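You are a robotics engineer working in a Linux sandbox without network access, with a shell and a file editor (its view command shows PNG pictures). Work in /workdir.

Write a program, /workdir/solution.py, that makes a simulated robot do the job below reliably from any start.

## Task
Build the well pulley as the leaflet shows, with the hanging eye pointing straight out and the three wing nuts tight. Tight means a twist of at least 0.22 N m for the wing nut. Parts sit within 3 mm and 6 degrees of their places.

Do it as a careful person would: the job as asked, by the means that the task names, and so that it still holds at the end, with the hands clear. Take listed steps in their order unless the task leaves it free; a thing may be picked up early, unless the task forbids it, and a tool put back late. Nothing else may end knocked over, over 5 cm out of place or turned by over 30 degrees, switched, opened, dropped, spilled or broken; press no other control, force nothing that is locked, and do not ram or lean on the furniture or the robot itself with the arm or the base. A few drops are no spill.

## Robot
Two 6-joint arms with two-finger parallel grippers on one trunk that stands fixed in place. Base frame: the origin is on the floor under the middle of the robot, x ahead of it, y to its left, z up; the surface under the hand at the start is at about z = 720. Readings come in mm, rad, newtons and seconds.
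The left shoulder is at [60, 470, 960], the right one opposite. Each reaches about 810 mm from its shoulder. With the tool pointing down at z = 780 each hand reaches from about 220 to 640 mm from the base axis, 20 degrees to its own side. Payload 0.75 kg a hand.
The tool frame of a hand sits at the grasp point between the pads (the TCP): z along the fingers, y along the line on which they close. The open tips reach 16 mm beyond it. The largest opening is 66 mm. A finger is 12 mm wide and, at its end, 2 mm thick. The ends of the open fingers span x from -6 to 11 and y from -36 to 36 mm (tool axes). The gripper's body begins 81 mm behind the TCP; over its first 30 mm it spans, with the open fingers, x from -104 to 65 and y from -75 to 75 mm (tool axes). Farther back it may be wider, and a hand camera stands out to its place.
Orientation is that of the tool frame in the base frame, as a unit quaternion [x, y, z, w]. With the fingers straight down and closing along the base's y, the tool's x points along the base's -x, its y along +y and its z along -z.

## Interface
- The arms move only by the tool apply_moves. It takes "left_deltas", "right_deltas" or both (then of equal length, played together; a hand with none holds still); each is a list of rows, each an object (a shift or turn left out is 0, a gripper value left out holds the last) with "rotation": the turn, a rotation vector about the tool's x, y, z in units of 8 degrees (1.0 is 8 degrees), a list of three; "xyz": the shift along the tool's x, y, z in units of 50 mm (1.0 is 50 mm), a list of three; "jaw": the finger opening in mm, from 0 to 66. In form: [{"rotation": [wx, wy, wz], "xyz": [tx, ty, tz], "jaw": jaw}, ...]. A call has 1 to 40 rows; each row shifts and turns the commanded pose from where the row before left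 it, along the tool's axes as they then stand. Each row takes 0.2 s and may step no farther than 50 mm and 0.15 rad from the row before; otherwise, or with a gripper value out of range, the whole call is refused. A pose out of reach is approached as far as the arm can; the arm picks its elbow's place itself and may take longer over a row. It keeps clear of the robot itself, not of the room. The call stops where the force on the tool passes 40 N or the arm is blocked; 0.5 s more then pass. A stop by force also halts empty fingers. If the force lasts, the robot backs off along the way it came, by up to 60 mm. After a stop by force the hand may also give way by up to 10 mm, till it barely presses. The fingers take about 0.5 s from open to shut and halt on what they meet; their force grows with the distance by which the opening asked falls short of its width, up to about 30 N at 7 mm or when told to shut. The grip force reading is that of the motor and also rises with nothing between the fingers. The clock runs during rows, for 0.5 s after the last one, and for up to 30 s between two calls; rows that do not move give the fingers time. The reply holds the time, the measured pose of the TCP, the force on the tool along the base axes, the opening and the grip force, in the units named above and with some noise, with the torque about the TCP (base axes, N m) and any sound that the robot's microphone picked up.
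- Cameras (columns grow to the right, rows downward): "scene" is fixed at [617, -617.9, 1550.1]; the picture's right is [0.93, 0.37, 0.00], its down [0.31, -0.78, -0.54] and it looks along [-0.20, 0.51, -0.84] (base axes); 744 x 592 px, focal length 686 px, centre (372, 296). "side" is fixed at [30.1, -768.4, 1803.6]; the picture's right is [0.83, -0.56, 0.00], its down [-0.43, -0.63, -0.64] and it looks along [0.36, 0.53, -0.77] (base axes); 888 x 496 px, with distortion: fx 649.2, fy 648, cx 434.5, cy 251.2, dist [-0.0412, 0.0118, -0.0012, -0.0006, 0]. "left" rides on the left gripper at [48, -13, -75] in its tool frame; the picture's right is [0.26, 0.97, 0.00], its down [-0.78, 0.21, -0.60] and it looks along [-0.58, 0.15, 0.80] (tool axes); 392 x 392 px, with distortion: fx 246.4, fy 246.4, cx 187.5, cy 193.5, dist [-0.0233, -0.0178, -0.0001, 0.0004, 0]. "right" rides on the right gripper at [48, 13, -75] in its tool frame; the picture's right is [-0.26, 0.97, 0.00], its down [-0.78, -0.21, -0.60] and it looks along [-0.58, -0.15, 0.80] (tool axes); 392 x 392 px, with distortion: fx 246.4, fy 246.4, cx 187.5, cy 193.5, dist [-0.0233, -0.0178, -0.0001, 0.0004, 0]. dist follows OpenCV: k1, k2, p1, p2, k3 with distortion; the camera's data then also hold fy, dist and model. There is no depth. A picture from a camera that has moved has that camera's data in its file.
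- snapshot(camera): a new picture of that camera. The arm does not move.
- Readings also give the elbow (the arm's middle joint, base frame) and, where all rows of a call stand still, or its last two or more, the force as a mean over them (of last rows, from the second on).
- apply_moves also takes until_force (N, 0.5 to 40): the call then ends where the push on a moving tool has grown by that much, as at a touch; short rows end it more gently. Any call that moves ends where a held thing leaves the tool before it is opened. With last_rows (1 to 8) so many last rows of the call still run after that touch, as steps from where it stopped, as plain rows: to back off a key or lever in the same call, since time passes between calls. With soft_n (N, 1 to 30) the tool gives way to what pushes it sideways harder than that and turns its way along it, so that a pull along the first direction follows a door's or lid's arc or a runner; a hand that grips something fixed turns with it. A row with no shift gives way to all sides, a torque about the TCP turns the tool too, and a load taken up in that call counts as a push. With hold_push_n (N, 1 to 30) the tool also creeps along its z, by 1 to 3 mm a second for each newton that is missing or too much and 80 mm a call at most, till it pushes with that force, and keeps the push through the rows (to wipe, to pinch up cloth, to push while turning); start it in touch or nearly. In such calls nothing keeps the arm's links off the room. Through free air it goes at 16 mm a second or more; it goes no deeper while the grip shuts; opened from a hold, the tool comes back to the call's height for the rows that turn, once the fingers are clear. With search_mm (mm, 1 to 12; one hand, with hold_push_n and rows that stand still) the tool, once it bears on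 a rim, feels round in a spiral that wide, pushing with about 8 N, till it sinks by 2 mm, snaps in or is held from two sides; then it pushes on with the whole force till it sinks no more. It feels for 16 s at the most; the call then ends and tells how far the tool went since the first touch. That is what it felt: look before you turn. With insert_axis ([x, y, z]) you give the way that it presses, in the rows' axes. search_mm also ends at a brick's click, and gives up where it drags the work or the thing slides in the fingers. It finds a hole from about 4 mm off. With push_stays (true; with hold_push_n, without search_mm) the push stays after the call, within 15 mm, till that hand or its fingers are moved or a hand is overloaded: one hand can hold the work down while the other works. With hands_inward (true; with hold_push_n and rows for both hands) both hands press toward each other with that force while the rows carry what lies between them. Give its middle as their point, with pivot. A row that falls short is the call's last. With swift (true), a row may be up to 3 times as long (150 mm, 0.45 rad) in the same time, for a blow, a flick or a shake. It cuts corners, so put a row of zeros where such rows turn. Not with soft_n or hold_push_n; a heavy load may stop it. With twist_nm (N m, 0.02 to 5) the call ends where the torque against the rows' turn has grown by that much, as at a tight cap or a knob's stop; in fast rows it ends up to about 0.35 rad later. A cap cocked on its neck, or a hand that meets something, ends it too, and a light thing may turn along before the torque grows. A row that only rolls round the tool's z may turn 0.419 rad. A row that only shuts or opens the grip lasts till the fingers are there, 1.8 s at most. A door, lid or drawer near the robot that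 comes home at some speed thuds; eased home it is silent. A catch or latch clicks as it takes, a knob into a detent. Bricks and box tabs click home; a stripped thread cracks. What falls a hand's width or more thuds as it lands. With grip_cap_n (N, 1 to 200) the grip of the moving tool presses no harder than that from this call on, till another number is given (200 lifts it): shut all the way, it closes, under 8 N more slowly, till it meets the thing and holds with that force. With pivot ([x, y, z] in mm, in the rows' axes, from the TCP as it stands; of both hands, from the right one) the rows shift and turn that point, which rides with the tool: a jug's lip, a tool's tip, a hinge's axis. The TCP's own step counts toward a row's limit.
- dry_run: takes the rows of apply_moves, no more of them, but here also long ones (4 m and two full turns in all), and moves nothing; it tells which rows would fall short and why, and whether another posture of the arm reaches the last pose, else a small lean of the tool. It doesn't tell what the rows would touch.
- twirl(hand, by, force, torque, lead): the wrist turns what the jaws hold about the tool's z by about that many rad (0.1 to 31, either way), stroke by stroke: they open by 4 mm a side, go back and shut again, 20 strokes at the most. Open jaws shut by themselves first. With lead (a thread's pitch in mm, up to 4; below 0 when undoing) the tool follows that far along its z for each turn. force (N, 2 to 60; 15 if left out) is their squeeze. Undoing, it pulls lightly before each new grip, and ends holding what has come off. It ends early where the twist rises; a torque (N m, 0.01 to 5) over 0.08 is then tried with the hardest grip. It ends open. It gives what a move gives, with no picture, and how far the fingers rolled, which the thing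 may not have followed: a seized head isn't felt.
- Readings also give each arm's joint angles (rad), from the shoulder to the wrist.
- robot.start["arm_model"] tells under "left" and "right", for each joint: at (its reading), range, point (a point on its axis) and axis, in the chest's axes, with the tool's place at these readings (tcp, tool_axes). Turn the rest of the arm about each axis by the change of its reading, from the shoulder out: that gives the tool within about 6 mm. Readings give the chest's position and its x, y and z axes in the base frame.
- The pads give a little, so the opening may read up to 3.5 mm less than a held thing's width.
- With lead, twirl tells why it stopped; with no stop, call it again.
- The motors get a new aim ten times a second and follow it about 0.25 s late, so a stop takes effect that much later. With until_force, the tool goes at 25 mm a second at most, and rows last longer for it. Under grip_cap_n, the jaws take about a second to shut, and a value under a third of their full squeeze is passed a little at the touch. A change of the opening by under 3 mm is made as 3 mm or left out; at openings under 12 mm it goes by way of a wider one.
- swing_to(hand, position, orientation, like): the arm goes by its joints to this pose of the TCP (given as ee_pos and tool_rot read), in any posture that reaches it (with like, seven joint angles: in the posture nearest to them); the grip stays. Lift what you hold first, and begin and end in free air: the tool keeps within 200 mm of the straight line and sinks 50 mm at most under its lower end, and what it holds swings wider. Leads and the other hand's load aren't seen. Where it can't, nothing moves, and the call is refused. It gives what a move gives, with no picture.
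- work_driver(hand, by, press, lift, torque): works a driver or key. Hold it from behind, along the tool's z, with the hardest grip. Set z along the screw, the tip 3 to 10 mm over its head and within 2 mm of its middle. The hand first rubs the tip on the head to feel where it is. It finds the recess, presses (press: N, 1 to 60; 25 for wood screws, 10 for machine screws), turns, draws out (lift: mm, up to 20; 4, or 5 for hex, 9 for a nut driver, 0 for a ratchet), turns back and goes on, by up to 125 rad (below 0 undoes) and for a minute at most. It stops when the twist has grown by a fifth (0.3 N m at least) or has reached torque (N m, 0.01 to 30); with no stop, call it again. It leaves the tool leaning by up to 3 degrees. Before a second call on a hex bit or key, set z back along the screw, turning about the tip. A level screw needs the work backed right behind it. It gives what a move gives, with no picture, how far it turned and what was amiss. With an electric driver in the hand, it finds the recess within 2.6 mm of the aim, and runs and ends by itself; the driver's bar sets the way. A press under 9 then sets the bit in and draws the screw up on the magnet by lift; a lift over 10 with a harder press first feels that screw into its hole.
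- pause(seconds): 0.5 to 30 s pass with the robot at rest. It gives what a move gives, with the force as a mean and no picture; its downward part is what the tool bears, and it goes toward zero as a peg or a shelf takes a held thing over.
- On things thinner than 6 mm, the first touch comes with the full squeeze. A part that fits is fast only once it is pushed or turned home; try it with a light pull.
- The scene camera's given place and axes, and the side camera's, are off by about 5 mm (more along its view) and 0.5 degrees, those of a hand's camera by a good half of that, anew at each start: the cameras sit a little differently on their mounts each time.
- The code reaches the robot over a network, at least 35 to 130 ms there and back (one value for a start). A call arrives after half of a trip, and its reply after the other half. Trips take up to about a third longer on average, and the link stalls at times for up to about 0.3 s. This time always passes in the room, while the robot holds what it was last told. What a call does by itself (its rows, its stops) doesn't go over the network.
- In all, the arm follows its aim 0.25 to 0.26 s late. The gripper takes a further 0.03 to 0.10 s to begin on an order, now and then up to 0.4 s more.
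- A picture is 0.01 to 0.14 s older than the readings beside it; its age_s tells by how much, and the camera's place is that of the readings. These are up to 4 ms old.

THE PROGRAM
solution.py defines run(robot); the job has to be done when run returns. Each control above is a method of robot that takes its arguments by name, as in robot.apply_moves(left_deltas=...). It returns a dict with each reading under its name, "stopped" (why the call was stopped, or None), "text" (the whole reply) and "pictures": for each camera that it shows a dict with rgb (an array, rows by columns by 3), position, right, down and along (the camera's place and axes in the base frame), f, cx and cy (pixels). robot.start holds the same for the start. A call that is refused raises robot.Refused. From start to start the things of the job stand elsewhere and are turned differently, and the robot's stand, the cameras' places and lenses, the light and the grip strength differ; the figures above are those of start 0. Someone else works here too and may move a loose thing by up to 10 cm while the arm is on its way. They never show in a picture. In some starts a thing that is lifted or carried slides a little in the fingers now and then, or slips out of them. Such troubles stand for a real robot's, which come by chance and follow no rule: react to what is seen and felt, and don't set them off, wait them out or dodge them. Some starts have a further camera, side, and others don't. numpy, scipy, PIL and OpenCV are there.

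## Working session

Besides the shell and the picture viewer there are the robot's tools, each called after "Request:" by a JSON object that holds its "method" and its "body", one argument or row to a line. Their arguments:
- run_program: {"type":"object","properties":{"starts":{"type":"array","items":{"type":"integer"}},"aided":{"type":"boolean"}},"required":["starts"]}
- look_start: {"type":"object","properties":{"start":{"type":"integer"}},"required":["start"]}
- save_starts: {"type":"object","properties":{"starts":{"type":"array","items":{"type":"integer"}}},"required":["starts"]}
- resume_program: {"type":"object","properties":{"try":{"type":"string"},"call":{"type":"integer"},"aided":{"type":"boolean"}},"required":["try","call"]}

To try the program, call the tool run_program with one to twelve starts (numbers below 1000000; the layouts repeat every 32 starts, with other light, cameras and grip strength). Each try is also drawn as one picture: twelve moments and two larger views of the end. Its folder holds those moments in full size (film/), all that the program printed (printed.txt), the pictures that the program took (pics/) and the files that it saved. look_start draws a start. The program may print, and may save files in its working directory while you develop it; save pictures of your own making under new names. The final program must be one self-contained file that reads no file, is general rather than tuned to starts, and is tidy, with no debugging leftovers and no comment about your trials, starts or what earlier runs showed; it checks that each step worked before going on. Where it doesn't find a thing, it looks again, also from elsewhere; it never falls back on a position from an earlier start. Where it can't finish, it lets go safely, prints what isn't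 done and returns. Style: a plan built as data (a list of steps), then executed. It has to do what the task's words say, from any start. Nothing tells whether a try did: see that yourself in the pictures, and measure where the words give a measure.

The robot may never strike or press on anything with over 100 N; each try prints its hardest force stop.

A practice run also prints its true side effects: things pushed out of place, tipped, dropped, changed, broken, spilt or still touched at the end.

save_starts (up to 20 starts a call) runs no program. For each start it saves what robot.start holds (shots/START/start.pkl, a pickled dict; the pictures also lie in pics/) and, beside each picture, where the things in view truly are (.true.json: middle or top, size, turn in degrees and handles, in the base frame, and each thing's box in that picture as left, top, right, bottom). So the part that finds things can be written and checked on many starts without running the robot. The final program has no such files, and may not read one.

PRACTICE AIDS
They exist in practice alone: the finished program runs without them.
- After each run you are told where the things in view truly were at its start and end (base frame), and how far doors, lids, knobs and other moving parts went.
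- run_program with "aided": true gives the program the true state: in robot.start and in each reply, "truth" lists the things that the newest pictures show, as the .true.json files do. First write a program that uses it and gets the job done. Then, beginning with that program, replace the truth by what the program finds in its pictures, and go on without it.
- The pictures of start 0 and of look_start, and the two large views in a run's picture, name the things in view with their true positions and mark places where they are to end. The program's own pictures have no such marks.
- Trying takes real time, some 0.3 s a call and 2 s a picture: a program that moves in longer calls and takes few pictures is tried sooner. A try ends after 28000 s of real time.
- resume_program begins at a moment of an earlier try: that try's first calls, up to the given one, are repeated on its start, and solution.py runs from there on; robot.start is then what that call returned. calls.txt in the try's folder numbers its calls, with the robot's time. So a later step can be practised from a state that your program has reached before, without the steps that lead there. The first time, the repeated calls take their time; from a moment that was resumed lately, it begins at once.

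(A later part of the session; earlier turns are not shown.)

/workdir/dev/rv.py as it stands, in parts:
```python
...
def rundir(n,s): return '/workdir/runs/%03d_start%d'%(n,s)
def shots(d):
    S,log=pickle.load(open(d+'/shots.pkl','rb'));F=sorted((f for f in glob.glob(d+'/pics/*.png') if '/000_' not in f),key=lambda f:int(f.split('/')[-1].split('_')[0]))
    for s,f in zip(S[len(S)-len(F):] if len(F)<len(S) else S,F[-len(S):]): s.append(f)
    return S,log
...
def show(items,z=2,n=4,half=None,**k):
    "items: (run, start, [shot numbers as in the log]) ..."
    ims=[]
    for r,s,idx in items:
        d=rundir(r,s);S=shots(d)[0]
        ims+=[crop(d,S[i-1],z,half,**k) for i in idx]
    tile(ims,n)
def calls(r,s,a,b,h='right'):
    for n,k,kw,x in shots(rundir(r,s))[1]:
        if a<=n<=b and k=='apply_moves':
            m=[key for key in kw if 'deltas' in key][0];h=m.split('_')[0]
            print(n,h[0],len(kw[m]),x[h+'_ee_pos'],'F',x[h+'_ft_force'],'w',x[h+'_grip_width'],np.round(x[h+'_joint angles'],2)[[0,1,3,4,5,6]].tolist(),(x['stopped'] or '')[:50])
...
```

```bash
cd /workdir; cat src/p6_finding.py src/p7_scout.py
```

```text
# ------------------------------------------------------------------------------------------------------- finding

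@dataclass(frozen=True)
class Looks:
    """A part's material, and how it comes to rest: turns about its x and y and the period of its yaw, in degrees."""
    tint: str
    rests: tuple


LOOKS = {
    "studded strap": Looks("pale", ((0, 0, 180),)),
    "drilled strap": Looks("pale", ((0, 0, 180),)),
    "wheel": Looks("red", ((0, 0, 90), (12, 0, 360))),
    "eye": Looks("black", ((0, 5, 360), (0, 19, 360), (90, -15, 360))),
    "washer": Looks("pale", ((0, 0, 1),)),
    "bush": Looks("brass", ((0, 0, 1), (90, 0, 180))),
    "sleeve": Looks("black", ((0, 0, 1), (90, 0, 180))),
    "nut": Looks("grey", ((0, 0, 180), (85, 0, 360), (117, 0, 360), (148, 0, 360), (175, 0, 180))),
}
BLENDS = {"pale": 1.0, "grey": 0.6}     # how far a material may look like the table about it
GROUNDS = {"mat": "rubber", "parts board": "wood", "wheel board": "wood"}
# The red wheels on the leaflet: across it, up along it, half width and half height.
PRINTED_WHEELS = [(152, 239, 28, 18), (-152, 120, 33, 19), (-59, 133, 25, 18), (43, 130, 24, 18), (146, 125, 23, 13),
                  (-112, 52, 34, 24), (87, 76, 26, 10), (87, 28, 26, 10)]


def turns(vectors):
    """The rotation matrices of many rotation vectors."""
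    angles = norm(vectors, axis=1)[:, None, None]
    K = cross(np.eye(3), unit(vectors)[:, None])
    return np.eye(3) + np.sin(angles) * K + (1 - np.cos(angles)) * K @ K


def spread_directions(count):
    heights = 1 - (2 * np.arange(count) + 1) / count
    return np.array([level(2.39996 * i) * np.sqrt(1 - h * h) + Z * h for i, h in enumerate(heights)])


def climb(judge, pose, centre, steps, rounds=7):
    """Improves a pose by trying ever smaller changes to it; judge scores a stack of poses."""
    random = np.random.default_rng(0)
    for shrink in 0.75 ** np.arange(rounds):
        twists = random.normal(size=(120, 6)) * vec(*steps) * shrink
        R = turns(twists[:, 3:]) @ pose.R
        scores = judge(Pose(pose.out(centre) + twists[:, :3] - R @ centre, R))
        twist = twists[np.argsort(scores)[-10:]].mean(0)
        pose = pose.turned(rot(twist[3:]), pose.out(centre)).shifted(twist[:3])
    return pose


class Overhead(View):
    """A view as if its camera had looked straight down. Its layers hold the evidence for edges and materials."""

    HEIGHT = TABLE + 10

    def __init__(self, view, cell, corner, size, grounds):
        eye = view.pose.p
        rise = eye[2] - self.HEIGHT
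        xs, ys = (corner[i] + cell * np.arange(size[i]) for i in (0, 1))
        ground = np.dstack([*np.meshgrid(xs, ys[::-1]), np.full(size[::-1], self.HEIGHT)])
        super().__init__(view.name, {
            "rgb": sample(view.rgb, view.pixels(ground)), "position": eye, "right": X, "down": -Y, "along": -Z,
            "f": rise / cell, "cx": (eye[0] - xs[0]) / cell + 0.5, "cy": (ys[-1] - eye[1]) / cell + 0.5}, None, None)
        slant = norm(ground - eye, axis=2) / rise
        self.free &= view.shows(ground) & (slant < 1.9)
        self.weight = cv2.erode(self.free, np.ones((3, 3))) * np.minimum(1, 1.6 / slant ** 2)
        self.tints = {material: self.tint(material) for material in TINTS}
        for corners in grounds:
            self._mute(corners)
        clutter = cv2.blur(self.ridges().mean(0), (15, 15))
        coded = np.clip(self.colour * 80 + 40, 0, 255).astype(np.uint8)
        stands_out = ramp(norm(coded - cv2.medianBlur(coded, int(30 / cell) * 2 + 1).astype(np.float32), axis=2), 6, 14)
        materials = [tint * (1 - (1 - stands_out) * (1 - BLENDS.get(material, 0))) - 0.6 for material, tint in self.tints.items()]
        self.layers = np.rint(100 * self.weight * np.array([*(self.ridges() - 0.15 - clutter), *materials])).astype(np.int8)
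        self._ridges = self.colour = None

    def cover(self, shape, pose):
        """Takes away the evidence that a known thing accounts for."""
        covered = np.zeros_like(self.free)
        for solid in shape.solids:
            corners = pose.out(solid)
            corners[:, 2] = np.minimum(corners[:, 2], self.pose.p[2] - 20)
            cv2.fillConvexPoly(covered, cv2.convexHull(np.rint(self.pixels(corners)).astype(np.int32)), 1)
        covered = cv2.dilate(covered, np.ones((3, 3))) > 0
        self.layers[:, covered] = -12 * self.weight[covered]
        for tint in self.tints.values():
            tint[covered] = 0

    def _mute(self, corners):
        """Takes away the edges of the mat or a board, but not those that cross them."""
        corners, ridges = np.rint(self.pixels(corners)).astype(np.int32), self.ridges()
        muted = np.zeros_like(ridges)
        for outline in (cv2.convexHull(corners)[:, 0], cv2.convexHull(corners[1::2].copy())[:, 0]):
            for a, b in zip(outline, np.roll(outline, 1, 0)):
                band = cv2.line(np.zeros_like(self.free), a.tolist(), b.tolist(), 1, 3) > 0
                muted[:, band] = np.cos(np.arange(BINS)[:, None] * np.pi / BINS - heading(b - a) - np.pi / 2) ** 4
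        self._ridges = np.minimum(ridges, np.maximum(ridges - muted, 0.2))

    def pixels(self, points):
        offsets = points - self.pose.p
        return offsets[..., :2] * (self.f * (-1, 1)) / offsets[..., 2:] + self.middle


class Sketch:
    """A part's outline from all sides, as a fixed number of points, and some points inside it."""

    SIDES = spread_directions(400)
    POINTS = 56

    def __init__(self, kind):
        self.shape, self.looks = SHAPES[kind], LOOKS[kind]
        self.outlines = np.full((len(self.SIDES), 2, self.POINTS, 3), np.nan)
        inside = np.random.default_rng(0).uniform(self.shape.corners.min(0), self.shape.corners.max(0), (4000, 3))
        self.core = inside[(self.shape.distance(inside) < -1.2) & (norm(inside[:, :2], axis=1) > 6)][:20]
        self.rests = [rot(Z * yaw) @ rot(Y * pitch * DEG) @ rot(X * tilt * DEG) for tilt, pitch, period in self.looks.rests
                      for yaw in np.arange(0, period * DEG, 4 / self.shape.radius)]
        leans = [rot(vec(x, y, 0) * DEG) for x in (-18, 0, 18) for y in (-18, 0, 18)] if self.shape.radius < 50 else [np.eye(3)]
        self.leanings = [rest @ lean for rest in self.rests for lean in leans]

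    def resting(self, turns, levels):
        """The poses, with the centre over the origin, in which the part's lowest point has these heights."""
        R = np.array(turns)
        lowest = (R[:, 2] @ (self.shape.corners - self.shape.centre).T).min(1)
        return Pose(np.vstack([np.outer(TABLE + height - lowest, Z) - R @ self.shape.centre for height in levels]),
                    np.tile(R, (len(levels), 1, 1)))

    def _outlines_from(self, sides):
        for side in np.unique(sides[np.isnan(self.outlines[sides, 0, 0, 0])]):
            points, tangents, outward, lengths = self.shape.outline(self.shape.centre + 300 * self.SIDES[side])
            shares = np.cumsum(lengths * norm(cross(tangents, self.SIDES[side]), axis=1) * (1 + outward.any(1)))
            picked = np.searchsorted(shares, (np.arange(self.POINTS) + 0.5) / self.POINTS * shares[-1])
            self.outlines[side] = points[picked], points[picked] + tangents[picked]
        return self.outlines[sides]

    def cells(self, overhead, poses):
        """The layer, row and column at which each point of the sketch lies, for a stack of poses."""
        sights = overhead.pose.p - poses.p - poses.R @ self.shape.centre
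        outlines = self._outlines_from((np.einsum("kj,kji->ki", sights, poses.R) @ self.SIDES.T).argmax(1))
        onward = poses.R.transpose(0, 2, 1)
        pixels, ahead = (overhead.pixels(outlines[:, i] @ onward + poses.p[:, None]) for i in (0, 1))
        along = ahead - pixels
        bins = np.rint(np.arctan2(along[..., 0], -along[..., 1]) * BINS / np.pi).astype(int) % BINS
        pixels = np.rint(np.hstack([pixels, overhead.pixels(self.core @ onward + poses.p[:, None])])).astype(int)
        tint = np.full((len(bins), len(self.core)), BINS + list(TINTS).index(self.looks.tint))
        return np.hstack([bins, tint]), pixels[..., 1], pixels[..., 0]


SKETCHES = {kind: Sketch(kind) for kind in LOOKS}


@dataclass
class Sighting:
    """A pose at which pictures seem to show a part, and how clearly they do."""
    pose: Pose
    merit: float


class Search:
    """A search of some views over a rectangle of the table, from corner low to corner high."""

    TILE = 32

    def __init__(self, views, low, high, cell, margin=130, grounds=()):
        self.cell, self.low = cell, vec(*low[:2])
        self.tiles = np.ceil((vec(*high[:2]) - self.low) / cell / self.TILE).astype(int)
        self.margin = int(margin / cell)
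        self.size = self.tiles * self.TILE + 2 * self.margin
        self.overheads = [Overhead(view, cell, self.low - self.margin * cell, self.size, grounds) for view in views]
        self.taken = []

    def cover(self, shape, pose):
        self.taken.append((shape, pose))
        for overhead in self.overheads:
            overhead.cover(shape, pose)

    def ground(self, column, row):
        return np.r_[self.low + self.cell * (vec(column, self.size[1] - 1 - row) - self.margin), 0]

    def find_ground(self, kind, low_y, high_y):
        """The likeliest pose of the mat or a board between two values of y, and how well the pictures bear it out."""
        tint, size = GROUNDS[kind], np.ptp(SHAPES[kind].corners, axis=0)[:2]
        weights = sum(overhead.weight for overhead in self.overheads)
        gap = cv2.getStructuringElement(cv2.MORPH_ELLIPSE, (int(30 / self.cell) * 2 + 1,) * 2)
        shares = sum(overhead.weight * (cv2.morphologyEx(overhead.tints[tint], cv2.MORPH_CLOSE, gap) - 0.5)
                     for overhead in self.overheads) / (weights + 0.3)
        steps = np.arange(-int(norm(size) / 2 / self.cell) - 8, int(norm(size) / 2 / self.cell) + 9) * self.cell
        offsets = np.dstack(np.meshgrid(steps, -steps))
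        ys = self.ground(0, 0)[1] - self.cell * np.arange(self.size[1])[:, None]
        found = []
        for yaw in np.arange(-135, -44, 3) * DEG:
            beyond = (np.abs(offsets @ rot(Z * yaw)[:2, :2]) - size / 2).max(2)
            kernel = np.where(np.abs(beyond) < 20, -np.sign(beyond), 0.2 * (beyond < 0))
            scores = cv2.filter2D(shares, -1, kernel / np.abs(kernel).sum(), borderType=cv2.BORDER_CONSTANT)
            scores *= (ys > low_y) & (ys < high_y)
            row, column = np.unravel_index(scores.argmax(), scores.shape)
            found.append(Sighting(flat(self.ground(column, row) + Z * TABLE, yaw), 2 * scores[row, column]))
        return max(found, key=lambda sighting: sighting.merit)

    def _lookup(self, sketch, poses):
        """The summed evidence for each of a stack of poses, and the number of pictures that show it."""
        evidence, witnesses = np.zeros((2, len(poses.p)))
        for overhead in self.overheads:
            layers, rows, columns = sketch.cells(overhead, poses)
            rows, columns = np.clip(rows, 0, self.size[1] - 1), np.clip(columns, 0, self.size[0] - 1)
            evidence += overhead.layers[layers, rows, columns].mean(1) / 100
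            witnesses += overhead.weight[rows, columns].mean(1)
        return evidence, witnesses

    def _sweep(self, sketch, poses):
        """For each tile the best of some poses, at the best place in it, with its evidence."""
        half, found = self.TILE // 2, []
        witnesses = cv2.blur(sum(overhead.weight for overhead in self.overheads), (int(sketch.shape.radius / self.cell),) * 2)
        for i, j in np.ndindex(*self.tiles):
            column, row = self.margin + vec(i, j).astype(int) * self.TILE + half
            placed = poses.shifted(self.ground(column, row))
            scores = np.zeros((len(poses.p), self.TILE, self.TILE), np.int32)
            for overhead in self.overheads:
                if overhead.weight[row - half:row + half, column - half:column + half].mean() > 0.1:
                    windows = np.lib.stride_tricks.sliding_window_view(overhead.layers, (self.TILE,) * 2, (1, 2))
                    layers, rows, columns = sketch.cells(overhead, placed)
                    rows, columns = (np.clip(index - half, 0, limit - 1)
                                     for index, limit in zip((rows, columns), windows.shape[1:]))
                    for point in range(0, layers.shape[1], 8):
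                        some = np.s_[:, point:point + 8]
                        scores += windows[layers[some], rows[some], columns[some]].sum(1, dtype=np.int16)
            scores = scores / (1 + witnesses[row - half:row + half, column - half:column + half])
            for top, left in ((0, 0), (0, half), (half, 0), (half, half)):
                quarter = scores[:, top:top + half, left:left + half]
                k, r, c = np.unravel_index(quarter.argmax(), quarter.shape)
                found.append((quarter[k, r, c], placed[k].shifted(vec(left + c - half, half - top - r, 0) * self.cell)))
        return [pose for _, pose in sorted(found, key=lambda each: -each[0])]

    def refine(self, kind, pose):
        sketch = SKETCHES[kind]
        steps = vec(1.2, 1.2, 1.8, *[2 / sketch.shape.radius] * 3) * max(self.cell, 1)
        pose = climb(lambda poses: self._lookup(sketch, poses)[0], pose, sketch.shape.centre, steps)
        # A straight edge or a plain patch bears out a shifted pose as well; a part doesn't.
        shifted = pose.shifted(np.array([Z * 0] + [level(a) * 0.35 * sketch.shape.radius for a in np.arange(24) * 15 * DEG]))
        evidence, witnesses = self._lookup(sketch, Pose(shifted.p, np.tile(pose.R, (25, 1, 1))))
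        return Sighting(pose, (evidence[0] - 0.6 * max(evidence[1:].max(), 0)) / (witnesses[0] + 1))

    def sightings(self, kind, count, levels, leaning=False):
        """The likeliest poses of a kind of part with its lowest point about so high over the table, best first."""
        sketch, found = SKETCHES[kind], []
        for pose in self._sweep(sketch, sketch.resting(sketch.leanings if leaning else sketch.rests, levels))[:6 * count]:
            if len(found) < count and not overlaps(kind, pose, self.taken + [(sketch.shape, each.pose) for each in found]):
                found.append(self.refine(kind, pose))
        return sorted(found, key=lambda sighting: -sighting.merit)


def overlaps(kind, pose, pairs):
    """Whether a part at a pose would take up the place of one of some (shape, pose) pairs."""
    own, core = SHAPES[kind], pose.out(SKETCHES[kind].core)
    return any((shape.distance(where.into(core)) < 1.5).mean() > 0.3
               or shape is own and norm((where.out(own.centre) - pose.out(own.centre))[:2]) < 0.6 * min(own.radius, 25)
               for shape, where in pairs)


def find_leaflet(views):
    """The pose of the leaflet, from the red wheels printed on it, and how well the pictures bear it out."""
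    rings = [(u + scale * a * np.cos(turn), w + scale * b * np.sin(turn), sign) for scale, sign in ((0.65, 1), (1.7, -1))
< truncated lines 264-283 >
..., (320, 110, 10, -5), (440, 120, -30, -5),
            (390, 150, -25, 22)],
           [(310, 430, 20, -5), (450, 380, -50, -10), (380, 250, 0, 10), (450, 190, 50, -10), (340, 40, -10, 5),
            (420, 60, 0, 22)]]
WORK_AREA = vec(250, -540), vec(690, 520)
LOW_LEVELS, HIGH_LEVELS = (1, 8, 16), (25, 35, 47)
LARGE = ("studded strap", "drilled strap", "wheel")
PLAIN = 0.12        # the merit from which a sighting counts


class Scout(Rig):
    """Moves the hands about the room and finds the things in it."""

    def __init__(self, robot):
        super().__init__(robot, KINDS)
        self.mat, self.parts_board, self.wheel_board, self.leaflet, self.base = self.tracker.things[:5]
        self.shunned = []
        self.places = [Z * 0]     # where parts have been seen for sure
        self.refuted = []         # and where a closer look has shown none
        self.overviews = 0

    def all(self, kind):
        return [thing for thing in self.tracker.things if thing.kind == kind]

    def held(self, hand):
        return next((thing for thing in self.tracker.known() if thing.holder is hand), None)

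    def with_parts(self, thing):
        return [thing] + [part for part in self.tracker.known() if part.holder is thing]

    def support(self, thing):
        """How much of the outline of a thing and the parts on it the last pictures bore out, as far as they showed it."""
        parts = self.with_parts(thing)
        return (1 + sum(part.shown * part.support for part in parts)) / (1 + sum(part.shown for part in parts))

    def refit(self, views, thing, doubts, good=0.45):
        """Fits pictures with ever more doubt about a thing till the fit is good, and keeps the best. Returns its support."""
        before, fits = self.tracker.state(), []
        for doubt in doubts:
            self.tracker.restore(before)
            self.tracker.doubt(thing, doubt)
            self.tracker.update(views)
            fits.append((self.support(thing) - 0.04 * len(fits), self.tracker.state()))
            if self.support(thing) > good:
                break
        self.tracker.restore(max(fits, key=lambda fit: fit[0])[1])
        return self.support(thing)

    def others(self, but):
        """The known things, but for one and what it carries."""
        return [thing for thing in self.tracker.known() if but is None or but not in (thing, thing.holder)]

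    def room(self, *without):
        """The known things. Beyond them to both sides, the table is taken to be cluttered."""
        pairs = [(thing.shape, self.where(thing)) for thing in self.tracker.known()
                 if not isinstance(thing.holder, Hand) and thing not in without]
        pairs.append((SHAPES["stand"], flat(Z * TABLE)))
        for side, board in ((1, self.wheel_board), (-1, self.parts_board)):
            if board.pose is not None:
                edge = max(side * board.pose.p[1] + 90, *(side * place[1] for place in self.places)) + 110
                pairs.append((SHAPES["clutter"], flat((board.pose.p[0] + 200, side * edge, TABLE), np.pi * (side < 0))))
        return Room(pairs, self.shunned)

    # Moving about

    def go(self, hand, q, jaw=None):
        thing = self.held(hand)
        # At full reach the shoulder barely lifts the studded strap, so that is carried low and slowly.
        care = {"clearance": 4, "pace": 8} if thing is self.base else {}
        self.follow(hand, plan_way(hand, self.room(), q, thing and (thing.shape, thing.pose), **care), jaw)

    def park(self, hand):
        home = vec(0.25 if hand is self.right else -0.25, -0.25, 2.0, 0, 1.35, 0)
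        if np.abs(hand.q - home).max() > 0.15:
            self.go(hand, home)

    def travel(self, hand, tool, jaw=None):
        """Takes a hand to a pose in free air or to a little short of it, with the other one out of the way."""
        self.park(self.left if hand is self.right else self.right)
        postures = (hand.solve(tool.shifted(-level(heading(tool.p - hand.shoulder)) * short)) for short in range(0, 13, 3))
        q = next(filter(hand.reaches, postures), None)
        try:
            if q is None:
                raise Trouble(f"the {hand.name} hand cannot reach {tool.p.round()}")
            self.go(hand, q, jaw)
        except Trouble:
            self.shunned.append(tool)
            raise

    def rise(self, hand, height):
        """Lifts a hand straight up, and draws it in where the arm would come out straight."""
        goal = hand.tool.shifted(Z * height)
        for _ in range(12):
            if hand.reaches(hand.solve(goal)):
                break
            goal = goal.shifted(-Z * height / 20 - 2 * level(hand.q[0]))
        self.straight(hand, goal, 6)
        if hand.tool.p[2] < goal.p[2] - 8:
            self.straight(hand, goal, 6)

    # Finding

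    def look_at(self, points, distance, but=None, hands=None):
        """Pictures of some points, each from another side; they also correct what is known of the other things."""
        views, sights = [], []
        for point in points:
            hand, tool, sight = plan_look(hands or self.hands.values(), self.room(but), point, distance, sights[-2:])
            if hand is not None:
                self.travel(hand, tool, None if self.held(hand) else 66)
                views.append(self.look(hand, self.others(but)))
                sights.append(sight)
        return views

    def look_over(self, centre, but=None):
        """Pictures of the table about a place, each time from other sides."""
        middle, turn = vec(*centre[:2], TABLE + 10), 0.6 * self.overviews
        self.overviews += 1
        return self.look_at([middle + 100 * level(turn + angle * DEG) for angle in (-135, -45, 45, 135)] + [middle], 215, but)

    def raster(self, number):
        views = []
        for hand, side in ((self.left, 1), (self.right, -1)):
            for x, y, yaw, tilt in RASTERS[number % len(RASTERS)]:
                self.travel(hand, Pose(vec(x, side * y, 930), hand_axes(side * yaw * DEG, tilt * DEG)), 66)
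                views.append(self.view(hand))
        return views

    def search(self, views, low, high, cell, but=None, on_top=False):
        """A search that passes over the known things; on_top, it also takes in what lies on the large parts."""
        grounds = [thing.pose.out(thing.shape.solids[0]) for thing in self.tracker.known() if thing.kind in GROUNDS]
        search = Search(views, low, high, cell, grounds=grounds)
        for thing in self.others(but):
            if on_top and thing.kind in LARGE:
                search.taken.append((thing.shape, self.where(thing)))
            elif thing.kind not in GROUNDS and not isinstance(thing.holder, Hand):
                search.cover(thing.shape, self.where(thing))
        return search

    def find_grounds(self, views):
        """Finds the boards, which calibrate the arms, and then the leaflet and the mat."""
        def accept(thing, sighting, least, doubt):
            if sighting.merit < least:
                raise Trouble(f"the {thing.kind} is not to be seen")
            self.tracker.put(thing, sighting.pose, vec(doubt, doubt, 0.1, 0.001, 0.001, doubt / 180))

        def fit(thing, hand, least, rough=False):
            self.tracker.update([view for view in views if view.name == hand.name], [thing], rough)
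            if thing.support < least:
                raise Trouble(f"the pictures do not agree on where the {thing.kind} is")

        search = Search(views, *WORK_AREA, 4, 60)
        for board, hand, span in ((self.parts_board, self.right, (-500, -50)), (self.wheel_board, self.left, (50, 500))):
            accept(board, search.find_ground(board.kind, *span), 0.3, 20)
            fit(board, hand, 0.6, rough=True)
        self.tracker.update(views, [])
        accept(self.leaflet, find_leaflet(views), 0.7, 0)
        search = Search(views, *WORK_AREA, 4, 60)
        search.cover(self.leaflet.shape, self.leaflet.pose)
        accept(self.mat, search.find_ground("mat", -200, 200), 0.3, 8)
        for hand in (self.right, self.left):
            fit(self.mat, hand, 0.5)
        self.tracker.update(views, [])
        accept(self.leaflet, find_leaflet(views), 0.7, 0)

    def adopt(self, thing, pose, views):
        """Starts to track a thing that has been sighted. A small one that seems about to stand on the ground does so."""
        spread, view = vec(1, 1, 1, *[1.2 / thing.shape.radius] * 3), min(views, key=lambda view: norm(view.pose.p - pose.p))
        if thing.shape.radius < 30 and min(pose.tilt, np.pi - pose.tilt * (thing.kind != "nut")) < 22 * DEG:
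            top = pose.out(Z * thing.shape.corners[:, 2].max() * (pose.axis[2] > 0))
            pose, spread[3:5] = pose.turned(swing(pose.axis, Z * np.sign(pose.axis[2])), top), 0.015
            corners = pose.out(thing.shape.corners)
            foot = corners[corners[:, 2] < corners[:, 2].min() + 1]
            rise = min(self.room(thing).height(foot) - foot[:, 2], key=abs)
            if abs(rise) < 8:
                pose, spread[2] = pose.shifted((top - view.pose.p) * rise / (top - view.pose.p)[2]), 0.3
        if thing is self.base:
            pose = pose @ flat(Z * 0, np.pi * (pose.yaw > 0))
            if self.on_mat(pose):
                pose, spread[2:5] = flat((*pose.p[:2], TABLE + 5), pose.yaw), (0.1, 0.001, 0.001)
        self.tracker.put(thing, pose, spread, seen_by=view)

    def on_mat(self, pose):
        ends = self.mat.pose.into(pose.out(np.outer((-PITCH, PITCH), X)))
        return bool(np.all(np.abs(ends[:, :2]) < (132, 75)) and pose.tilt < 3 * DEG and pose.p[2] < TABLE + 8.5)

    def find_parts(self, things, views, low, high, levels=LOW_LEVELS):
        """Searches pictures for those of some things that are missing."""
        search = self.search(views, low, high, 1.5)
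        for kind in dict.fromkeys(thing.kind for thing in things):
            missing = [thing for thing in things if thing.kind == kind and thing.pose is None]
            for sighting in search.sightings(kind, 2 * len(missing) + 3, levels) if missing else []:
                if missing and sighting.merit > PLAIN and not overlaps(kind, sighting.pose, search.taken):
                    self.adopt(missing.pop(), sighting.pose, views)
                    search.cover(SHAPES[kind], sighting.pose)
                    self.places.append(sighting.pose.p)

    def survey(self):
        """Finds the mat, the boards, the leaflet and the parts about them."""
        for number in range(3):
            views = self.raster(number)
            saved = self.tracker.state()
            try:
                self.find_grounds(views)
                break
            except Trouble:
                self.tracker.restore(saved)
                if number == 2:
                    raise
        for home, kinds in HOMES.items():
            centre, things = self.all(home)[0].pose.p, [thing for thing in self.tracker.things if thing.kind in kinds]
            near = views + (self.look_over(centre) if home == "parts board" else [])
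            self.tracker.update(views, [])
            self.find_parts(things, near, centre - (165, 165, 0), centre + (165, 165, 0))
            for thing in things:
                thing.lost_at = centre
        for thing in self.tracker.things:
            # A part that is still missing is looked for again when its turn comes.
            with suppress(Trouble):
                if thing.pose is None:
                    self.locate(thing)

    def lose(self, thing):
        thing.lost_at = self.where(thing).out(thing.shape.centre)
        thing.pose = thing.holder = None

    def inspect(self, thing):
        """Looks closely where a loose thing is thought to be, and takes its pose anew. False if it isn't there."""
        expected, centre, radius = thing.pose, thing.pose.out(thing.shape.centre), thing.shape.radius
        lowest = thing.pose.out(thing.shape.corners)[:, 2].min() - TABLE
        on_top = any(other.shape.distance(self.where(other).into(centre[None]))[0] < min(radius, 25)
                     for other in self.others(thing) if other.kind in LARGE)
        views = []
        for count in (2, 1):
            views += self.look_at([centre] * (len(views) + count), 130 + radius, thing)[len(views):]
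            if not views:
                break
            search = self.search(views, centre - 23, centre + 23, 0.75 if radius < 30 else 1.5, thing, on_top)
            found = search.sightings(thing.kind, 4, [max(lowest + change, 0) for change in (-4, 1)], leaning=True)
            before, fits = self.tracker.state(), []
            for sighting in found[:2] + [search.refine(thing.kind, expected)]:
                if sighting.merit > 0.7 * PLAIN:
                    self.adopt(thing, sighting.pose, views)
                    self.tracker.update(views, [thing])
                    if thing.support > thing.least_support + (0.1 if sighting.merit > PLAIN else 0.3):
                        fits.append((thing.support + sighting.merit, self.tracker.state()))
                    self.tracker.restore(before)
            if fits:
                self.tracker.restore(max(fits, key=lambda fit: fit[0])[1])
                self.places.append(thing.pose.p)
                return True
        self.lose(thing)
        return False

    def candidates(self, thing, views, area):
        """Sightings of a missing thing: the plain ones as they are found, and then the best of the faint ones."""
        def promise(sighting):
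            place = sighting.pose.out(thing.shape.centre)
            return sighting.merit - 0.4 * PLAIN * sum(norm(place - other) < 12 for other in self.refuted)

        faint = []
        for levels, on_top in ((LOW_LEVELS, False), (HIGH_LEVELS, True), (LOW_LEVELS, True)):
            found = sorted(self.search(views, *area, 1.5, thing, on_top).sightings(thing.kind, 9, levels), key=promise)
            for _ in range(2):
                if found and promise(found[-1]) > PLAIN:
                    yield found.pop()
            faint += found
        for _ in range(3):
            faint.sort(key=promise)
            if faint and promise(faint[-1]) > 0.3 * PLAIN:
                yield faint.pop()

    def locate(self, thing):
        """Makes sure where a loose thing is: where it was last seen, near there or anywhere on the table."""
        if thing.pose is not None and self.inspect(thing):
            return
        last = thing.lost_at
        for number in range(3):
            views = self.raster(number) if number else self.look_over(last)
            for sighting in self.candidates(thing, views, WORK_AREA if number else (last - 165, last + 165)):
                self.adopt(thing, sighting.pose, views)
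                if self.inspect(thing):
                    return
                self.refuted.append(sighting.pose.out(thing.shape.centre))
        thing.lost_at = last
        raise Trouble(f"the {thing.kind} is nowhere to be seen")
```

```bash
cd /workdir/dev; python3 -c "
from rv import *
show([(27,174,[82,83,84,85,86,87,88,90])],z=1,n=4)"
```

```text
(no output)
```

View /workdir/tmp/a.png

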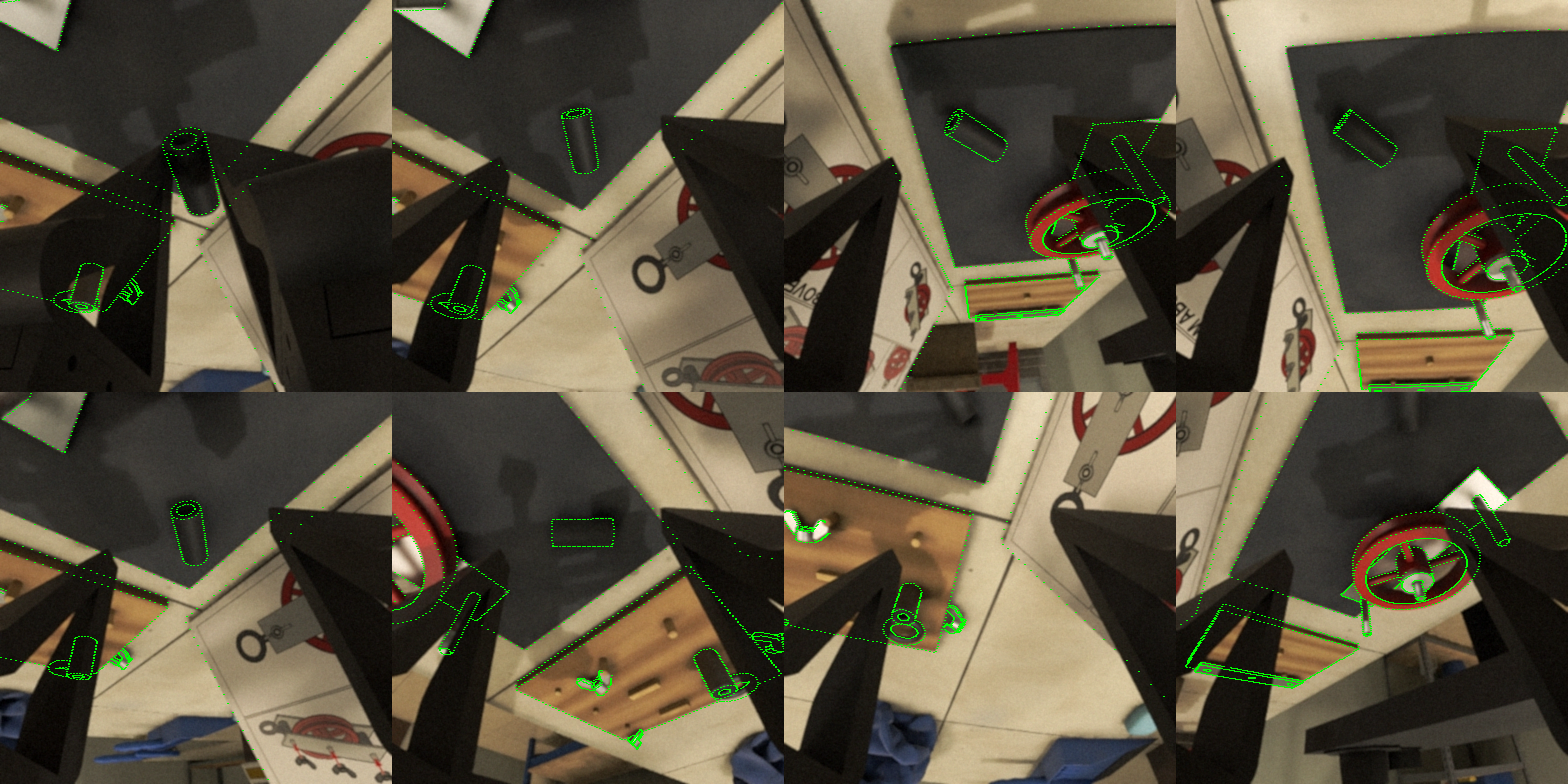

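```bash
cd /workdir; tail -22 runs/027_start174/log.txt | cut -c1-200; cd dev; python3 -c "
from rv import *
calls(27,174,1196,1220)
S,L=shots(rundir(27,174))
for n,k,kw,x in L:
  for t in x.get('truth',[]):
    if 'stool' in t['name']: print(n,t['centre'],t['yaw'],t.get('size'))
" | awk '!/^[0-9]+ \[/ || $2 $3 != p {print} {p=$2 $3}'; sed -n 1,135p ../src/p5_planning.py
```

```text
[1072|406]  inspect sleeve None
[1072|406] TROUBLE  the sleeve is nowhere to be seen t2774 cpu302
[1072|406]  recover
[1077|408]  look_over
[1097|418]  inspect sleeve None
[1108|423]  inspect sleeve None
[1119|428]  inspect sleeve None
[1119|428]  raster 1
[1156|445]  inspect sleeve None
[1168|450]  inspect sleeve None
[1178|455]  inspect sleeve None
[1178|455]  raster 2
[1203|467]  inspect sleeve None
[1209|469]  inspect sleeve [731 429 744] y131 t83 s0.54 TRUE[ 487 -174  733] y46 t90
[1209|469]  plan 24 0.7s None
[1209|469]  rearrange True
[1209|469]  plan 3096 0.6s left cost 2.40 w16 tilt 49 rise 0.0
[1212|470] TROUBLE  the left hand did not get there: stopped in row 13 (left hand): the force on the tool passed its limit at 40 N (the readings are from after the stop); the commanded pose is now the
[1212|470]  recover
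[1218|472] TROUBLE  the left hand did not get there: stopped in row 6 (left hand): the force on the tool passed its limit at 40 N (the readings are from after the stop); the commanded pose is now the 
[1218|472]  recover
[1220|472] Not done: put the sleeve on one end stud; put the eye on the other end stud; put the drilled strap on the studs; bring the drilled strap right down; point the eye straight out; tighten a wi
1196 r 11 [320.2, -266.1, 932.4] F [6.7, 5.6, 0.2] w 66.1 [0.62, 0.06, 1.95, 0.07, 1.23, 0.24] 
1198 r 13 [324.3, -114.5, 927.9] F [-6.6, -8.1, -2.8] w 66.1 [0.88, 0.38, 1.49, 0.13, 1.33, 0.99] 
1200 r 14 [438.4, -122.1, 931.4] F [-11.1, -9.4, -3.0] w 66.1 [0.71, 0.68, 0.99, 0.08, 1.58, 0.15] 
1202 r 21 [392.5, -153.0, 929.6] F [6.8, 6.6, -0.2] w 66.1 [0.81, 0.21, 1.79, -0.16, 0.82, 0.46] 
1204 r 20 [277.9, -410.5, 1005.3] F [6.7, 0.7, 0.8] w 66.1 [0.26, -0.48, 2.21, 0.01, 1.33, -0.0] 
1205 l 40 [688.6, 391.7, 811.0] F [-14.8, 1.2, 3.4] w 65.5 [0.23, 0.99, 0.86, -0.4, 1.01, -2.0] 
1206 l 3 [694.4, 391.3, 801.7] F [-16.1, 1.7, 2.0] w 65.5 [0.23, 1.03, 0.82, -0.4, 1.01, -2.05] 
1208 l 2 [693.2, 394.4, 800.7] F [14.7, -8.5, -4.6] w 65.0 [0.22, 1.03, 0.83, -0.41, 1.0, -2.06] 
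1210 l 39 [727.3, 431.2, 820.4] F [-5.1, -0.3, 25.8] w 28.3 [0.22, 0.99, 1.0, -0.96, 0.75, 1.47] 
1212 l 16 [729.6, 431.1, 821.7] F [-2.4, 0.5, 0.2] w 29.1 [0.23, 1.0, 0.98, -0.96, 0.77, 1.48] stopped in row 13 (left hand): the force on the to
1213 l 40 [395.8, 2.9, 837.2] F [-4.8, 5.9, 0.5] w 66.1 [0.87, 0.81, 1.08, 0.26, 1.1, -0.92] 
1215 l 19 [324.5, -54.5, 837.8] F [-2.9, 8.3, 1.8] w 66.1 [1.15, 0.86, 0.97, -0.15, 1.16, 0.87] 
1217 l 40 [720.7, 423.0, 882.3] F [-16.9, 0.8, 3.2] w 66.1 [0.05, 1.01, 0.56, 0.09, 1.17, 0.02] 
1218 l 6 [724.5, 423.3, 882.2] F [-7.7, 0.5, -0.8] w 65.8 [0.05, 1.03, 0.54, 0.08, 1.17, 0.02] stopped in row 6 (left hand): the force on the too
1219 l 40 [292.8, 405.8, 1016.5] F [6.7, -0.7, 1.2] w 66.1 [0.26, -0.43, 2.14, 0.02, 1.36, 0.01] 
1220 l 3 [281.4, 407.2, 1013.4] F [6.5, -0.9, 2.3] w 66.1 [0.26, -0.46, 2.17, 0.02, 1.36, 0.01] 
2 [613.0, 550.0, 790.0] -93.0 [330.0, 164.0, 140.0]
1158 [622.0, 549.0, 798.0] -92.0 [330.0, 164.0, 140.0]
1159 [630.0, 548.0, 804.0] -92.0 [330.0, 164.0, 140.0]
1179 [645.0, 593.0, 790.0] -83.0 [330.0, 164.0, 140.0]
1210 [644.0, 600.0, 790.0] -83.0 [330.0, 164.0, 140.0]
1212 [645.0, 600.0, 790.0] -83.0 [330.0, 164.0, 140.0]
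1217 [642.0, 606.0, 790.0] -83.0 [330.0, 164.0, 140.0]
1218 [640.0, 604.0, 790.0] -82.0 [330.0, 164.0, 140.0]


# ------------------------------------------------------------------------------------------------------ planning

PAD = vec(3, 0, 11)     # the point of the tool at which things are held
TIP = vec(3, 0, 16)     # and that with which the shut fingers press
SPARE = 13.0            # how much wider than a thing the fingers are opened
SPINS = stack([flat(Z * 0, a) for a in np.arange(24) * 15 * DEG])


class Room:
    """What a hand has to keep clear of: the table and some (shape, pose) pairs; and poses that have served it ill."""

    def __init__(self, pairs, shunned=()):
        self.pairs, self.shunned = pairs, shunned
        self.cloud = np.vstack([Z * 0] + [pose.out(shape.cloud) for shape, pose in pairs])

    CELL, CORNER, CELLS = 2.0, vec(150, -850), (400, 850)

    def _cells(self, points):
        cells = np.rint((points[..., :2] - self.CORNER) / self.CELL).astype(int)
        return tuple(np.clip(cells[..., i], 0, self.CELLS[i] - 1) for i in (0, 1))

    @cached_property
    def relief(self):
        """The height of the room over a grid on the table."""
        relief = np.full(self.CELLS, TABLE)
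        for shape, pose in self.pairs:
            for solid, planes in zip(shape.solids, shape.planes_by_solid):
                window = tuple(slice(cells.min(), cells.max() + 1) for cells in self._cells(pose.out(solid)))
                places = np.moveaxis(np.mgrid[window], 0, -1) * self.CELL + self.CORNER - pose.p[:2]
                normals = planes[:, :3] @ pose.R.T
                upward = normals[:, 2] > 0
                limits = -(places @ normals[:, :2].T + planes[:, 3]) / (normals[:, 2] + np.where(upward, 1e-6, -1e-6))
                top, bottom = limits[..., upward].min(-1), limits[..., ~upward].max(-1)
                relief[window] = np.maximum(relief[window], np.where(top > bottom, top + pose.p[2], 0))
        return relief

    def height(self, points):
        return self.relief[self._cells(points)]

    def misgivings(self, tools):
        return sum(1.5 * np.exp(-((tools.p - pose.p) ** 2).sum(1) / 400 - ((tools.R - pose.R) ** 2).sum((1, 2)) / 0.3)
                   for pose in self.shunned)

    def rough_costs(self, hand, tools, grip, rise):
        """The costs of many poses of a hand that may stay a little higher; infinite also well inside the relief."""
        misgivings, tools = self.misgivings(tools), tools.shifted(Z * rise)
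        costs = pose_costs(hand, tools) + misgivings
        some = np.flatnonzero(np.isfinite(costs))
        fingers = [shape.cloud[::9] + Y * side * grip.openings[1] / 2 for side, shape in FINGERS.items()]
        for probes, least in ((np.vstack(fingers), -4), (BODY.cloud[::4], 3)):
            points = probes @ tools.R[some].transpose(0, 2, 1) + tools.p[some, None]
            fits = (points[..., 2] - self.height(points)).min(1, initial=np.inf) > least
            costs[some[~fits]], some = np.inf, some[fits]
        return costs

    def gap(self, shape, pose, far=30.0):
        """The least distance of a shape from the room, up to far."""
        points, centre = pose.out(shape.cloud), pose.out(shape.centre)
        gap = min(far, points[:, 2].min() - TABLE)
        for other, where in self.pairs:
            near = norm(points - where.out(other.centre), axis=1) < other.radius + gap
            if near.any():
                gap = min(gap, other.distance(where.into(points[near])).min())
        near = (((self.cloud - centre) ** 2).sum(1) < (shape.radius + gap) ** 2) & (self.cloud[:, 2] > points[:, 2].min() - gap)
        return min(gap, shape.distance(pose.into(self.cloud[near])).min()) if near.any() else gap

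    def finger_gap(self, tool, *openings, far=8.0):
        return min(self.gap(shape, tool.shifted(tool.R[:, 1] * side * opening / 2), far)
                   for side, shape in FINGERS.items() for opening in openings)

    def crowding(self, tool, openings):
        """How little room the hand has at a pose: zero for plenty, infinite where it would touch."""
        body = self.gap(BODY, tool, 20)
        if body < 3.5 or self.finger_gap(tool.shifted(Z * 1.5), *openings) < 1:
            return np.inf
        return (20 - body) / 16 + (6 - self.finger_gap(tool.shifted(Z * 5), *openings, far=6)) / 4


@dataclass
class Grip:
    """A way to hold a thing: the tool's pose in the thing's axes, and the width between the fingers."""
    tool: Pose
    width: float
    cost: float = 0.0
    leeway: float = 3.0     # how much higher it still holds

    @property
    def openings(self):
        return self.width, min(self.width + SPARE, 66)


def grips_at(kind, height, width, reach, azimuths=(0,), cost=0.0, leeway=3.0):
    """Grips across a thing's axis, swung about the closing line by up to reach degrees from straight above."""
    own = Room([(SHAPES[kind], flat(Z * 1000))])
    turns = [hand_axes((azimuth + 90) * DEG, swing_by * DEG) for azimuth in azimuths for swing_by in range(-reach, reach + 1, 6)]
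    grips = [Grip(Pose(Z * height - R @ PAD, R), width, cost, leeway) for R in turns]
    return [grip for grip in grips if own.finger_gap(grip.tool.shifted(Z * 1000), width + 4, far=1) > 0.3]


def grips_by_ends(length, azimuths=(0,), sides=(1,), cost=1.0):
    """Grips along a thing's axis."""
    turns = [rot(Z * azimuth * DEG) @ np.array([side * X, side * Z, -Y]).T for azimuth in azimuths for side in sides]
    return [Grip(Pose(Z * length / 2 - R @ PAD, R), length, cost) for R in turns]


def likes(kind):
    """The motions that leave a thing of this kind looking as it did."""
    flip = Pose(Z * SHAPES[kind].corners[:, 2].max(), rot(X * np.pi))
    spins = SPINS[::{"eye": 24, "studded strap": 24, "nut": 12, "drilled strap": 12, "wheel": 6}.get(kind, 1)]
    if kind in ("nut", "studded strap"):
        return spins
    flipped = flip @ spins
    return Pose(np.vstack([spins.p, flipped.p]), np.vstack([spins.R, flipped.R]))


ROUND_ABOUT = range(0, 360, 30)
GRIPS = {
    "studded strap": grips_at("studded strap", 38, 8, 42, ROUND_ABOUT),
    "drilled strap": grips_at("drilled strap", 2.5, 44, 48, (90,)),
    "washer": grips_at("washer", 2.5, 28, 48),
    "bush": grips_at("bush", 19.5, 16, 90) + grips_by_ends(27),
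    "sleeve": grips_at("sleeve", 27, 16, 90) + grips_at("sleeve", 17.5, 16, 90, cost=1.0) + grips_by_ends(35),
    "wheel": grips_at("wheel", 23, 30, 42, range(0, 90, 15)),
    "eye": grips_at("eye", 28.5, 21, 60, ROUND_ABOUT),
    "nut": (grips_at("nut", 14, 39, 180, leeway=4.5) + grips_at("nut", 10, 39, 150, cost=2.0)
            + grips_at("nut", 7, 15, 48, (90,), cost=1.5) + grips_by_ends(9.5, range(-24, 25, 12), (1, -1), 2.0)),
}


@dataclass
class Reach:
    """A pose of a thing that a hand can serve: which one of those offered, how far above it, and the cost."""
    cost: float
```

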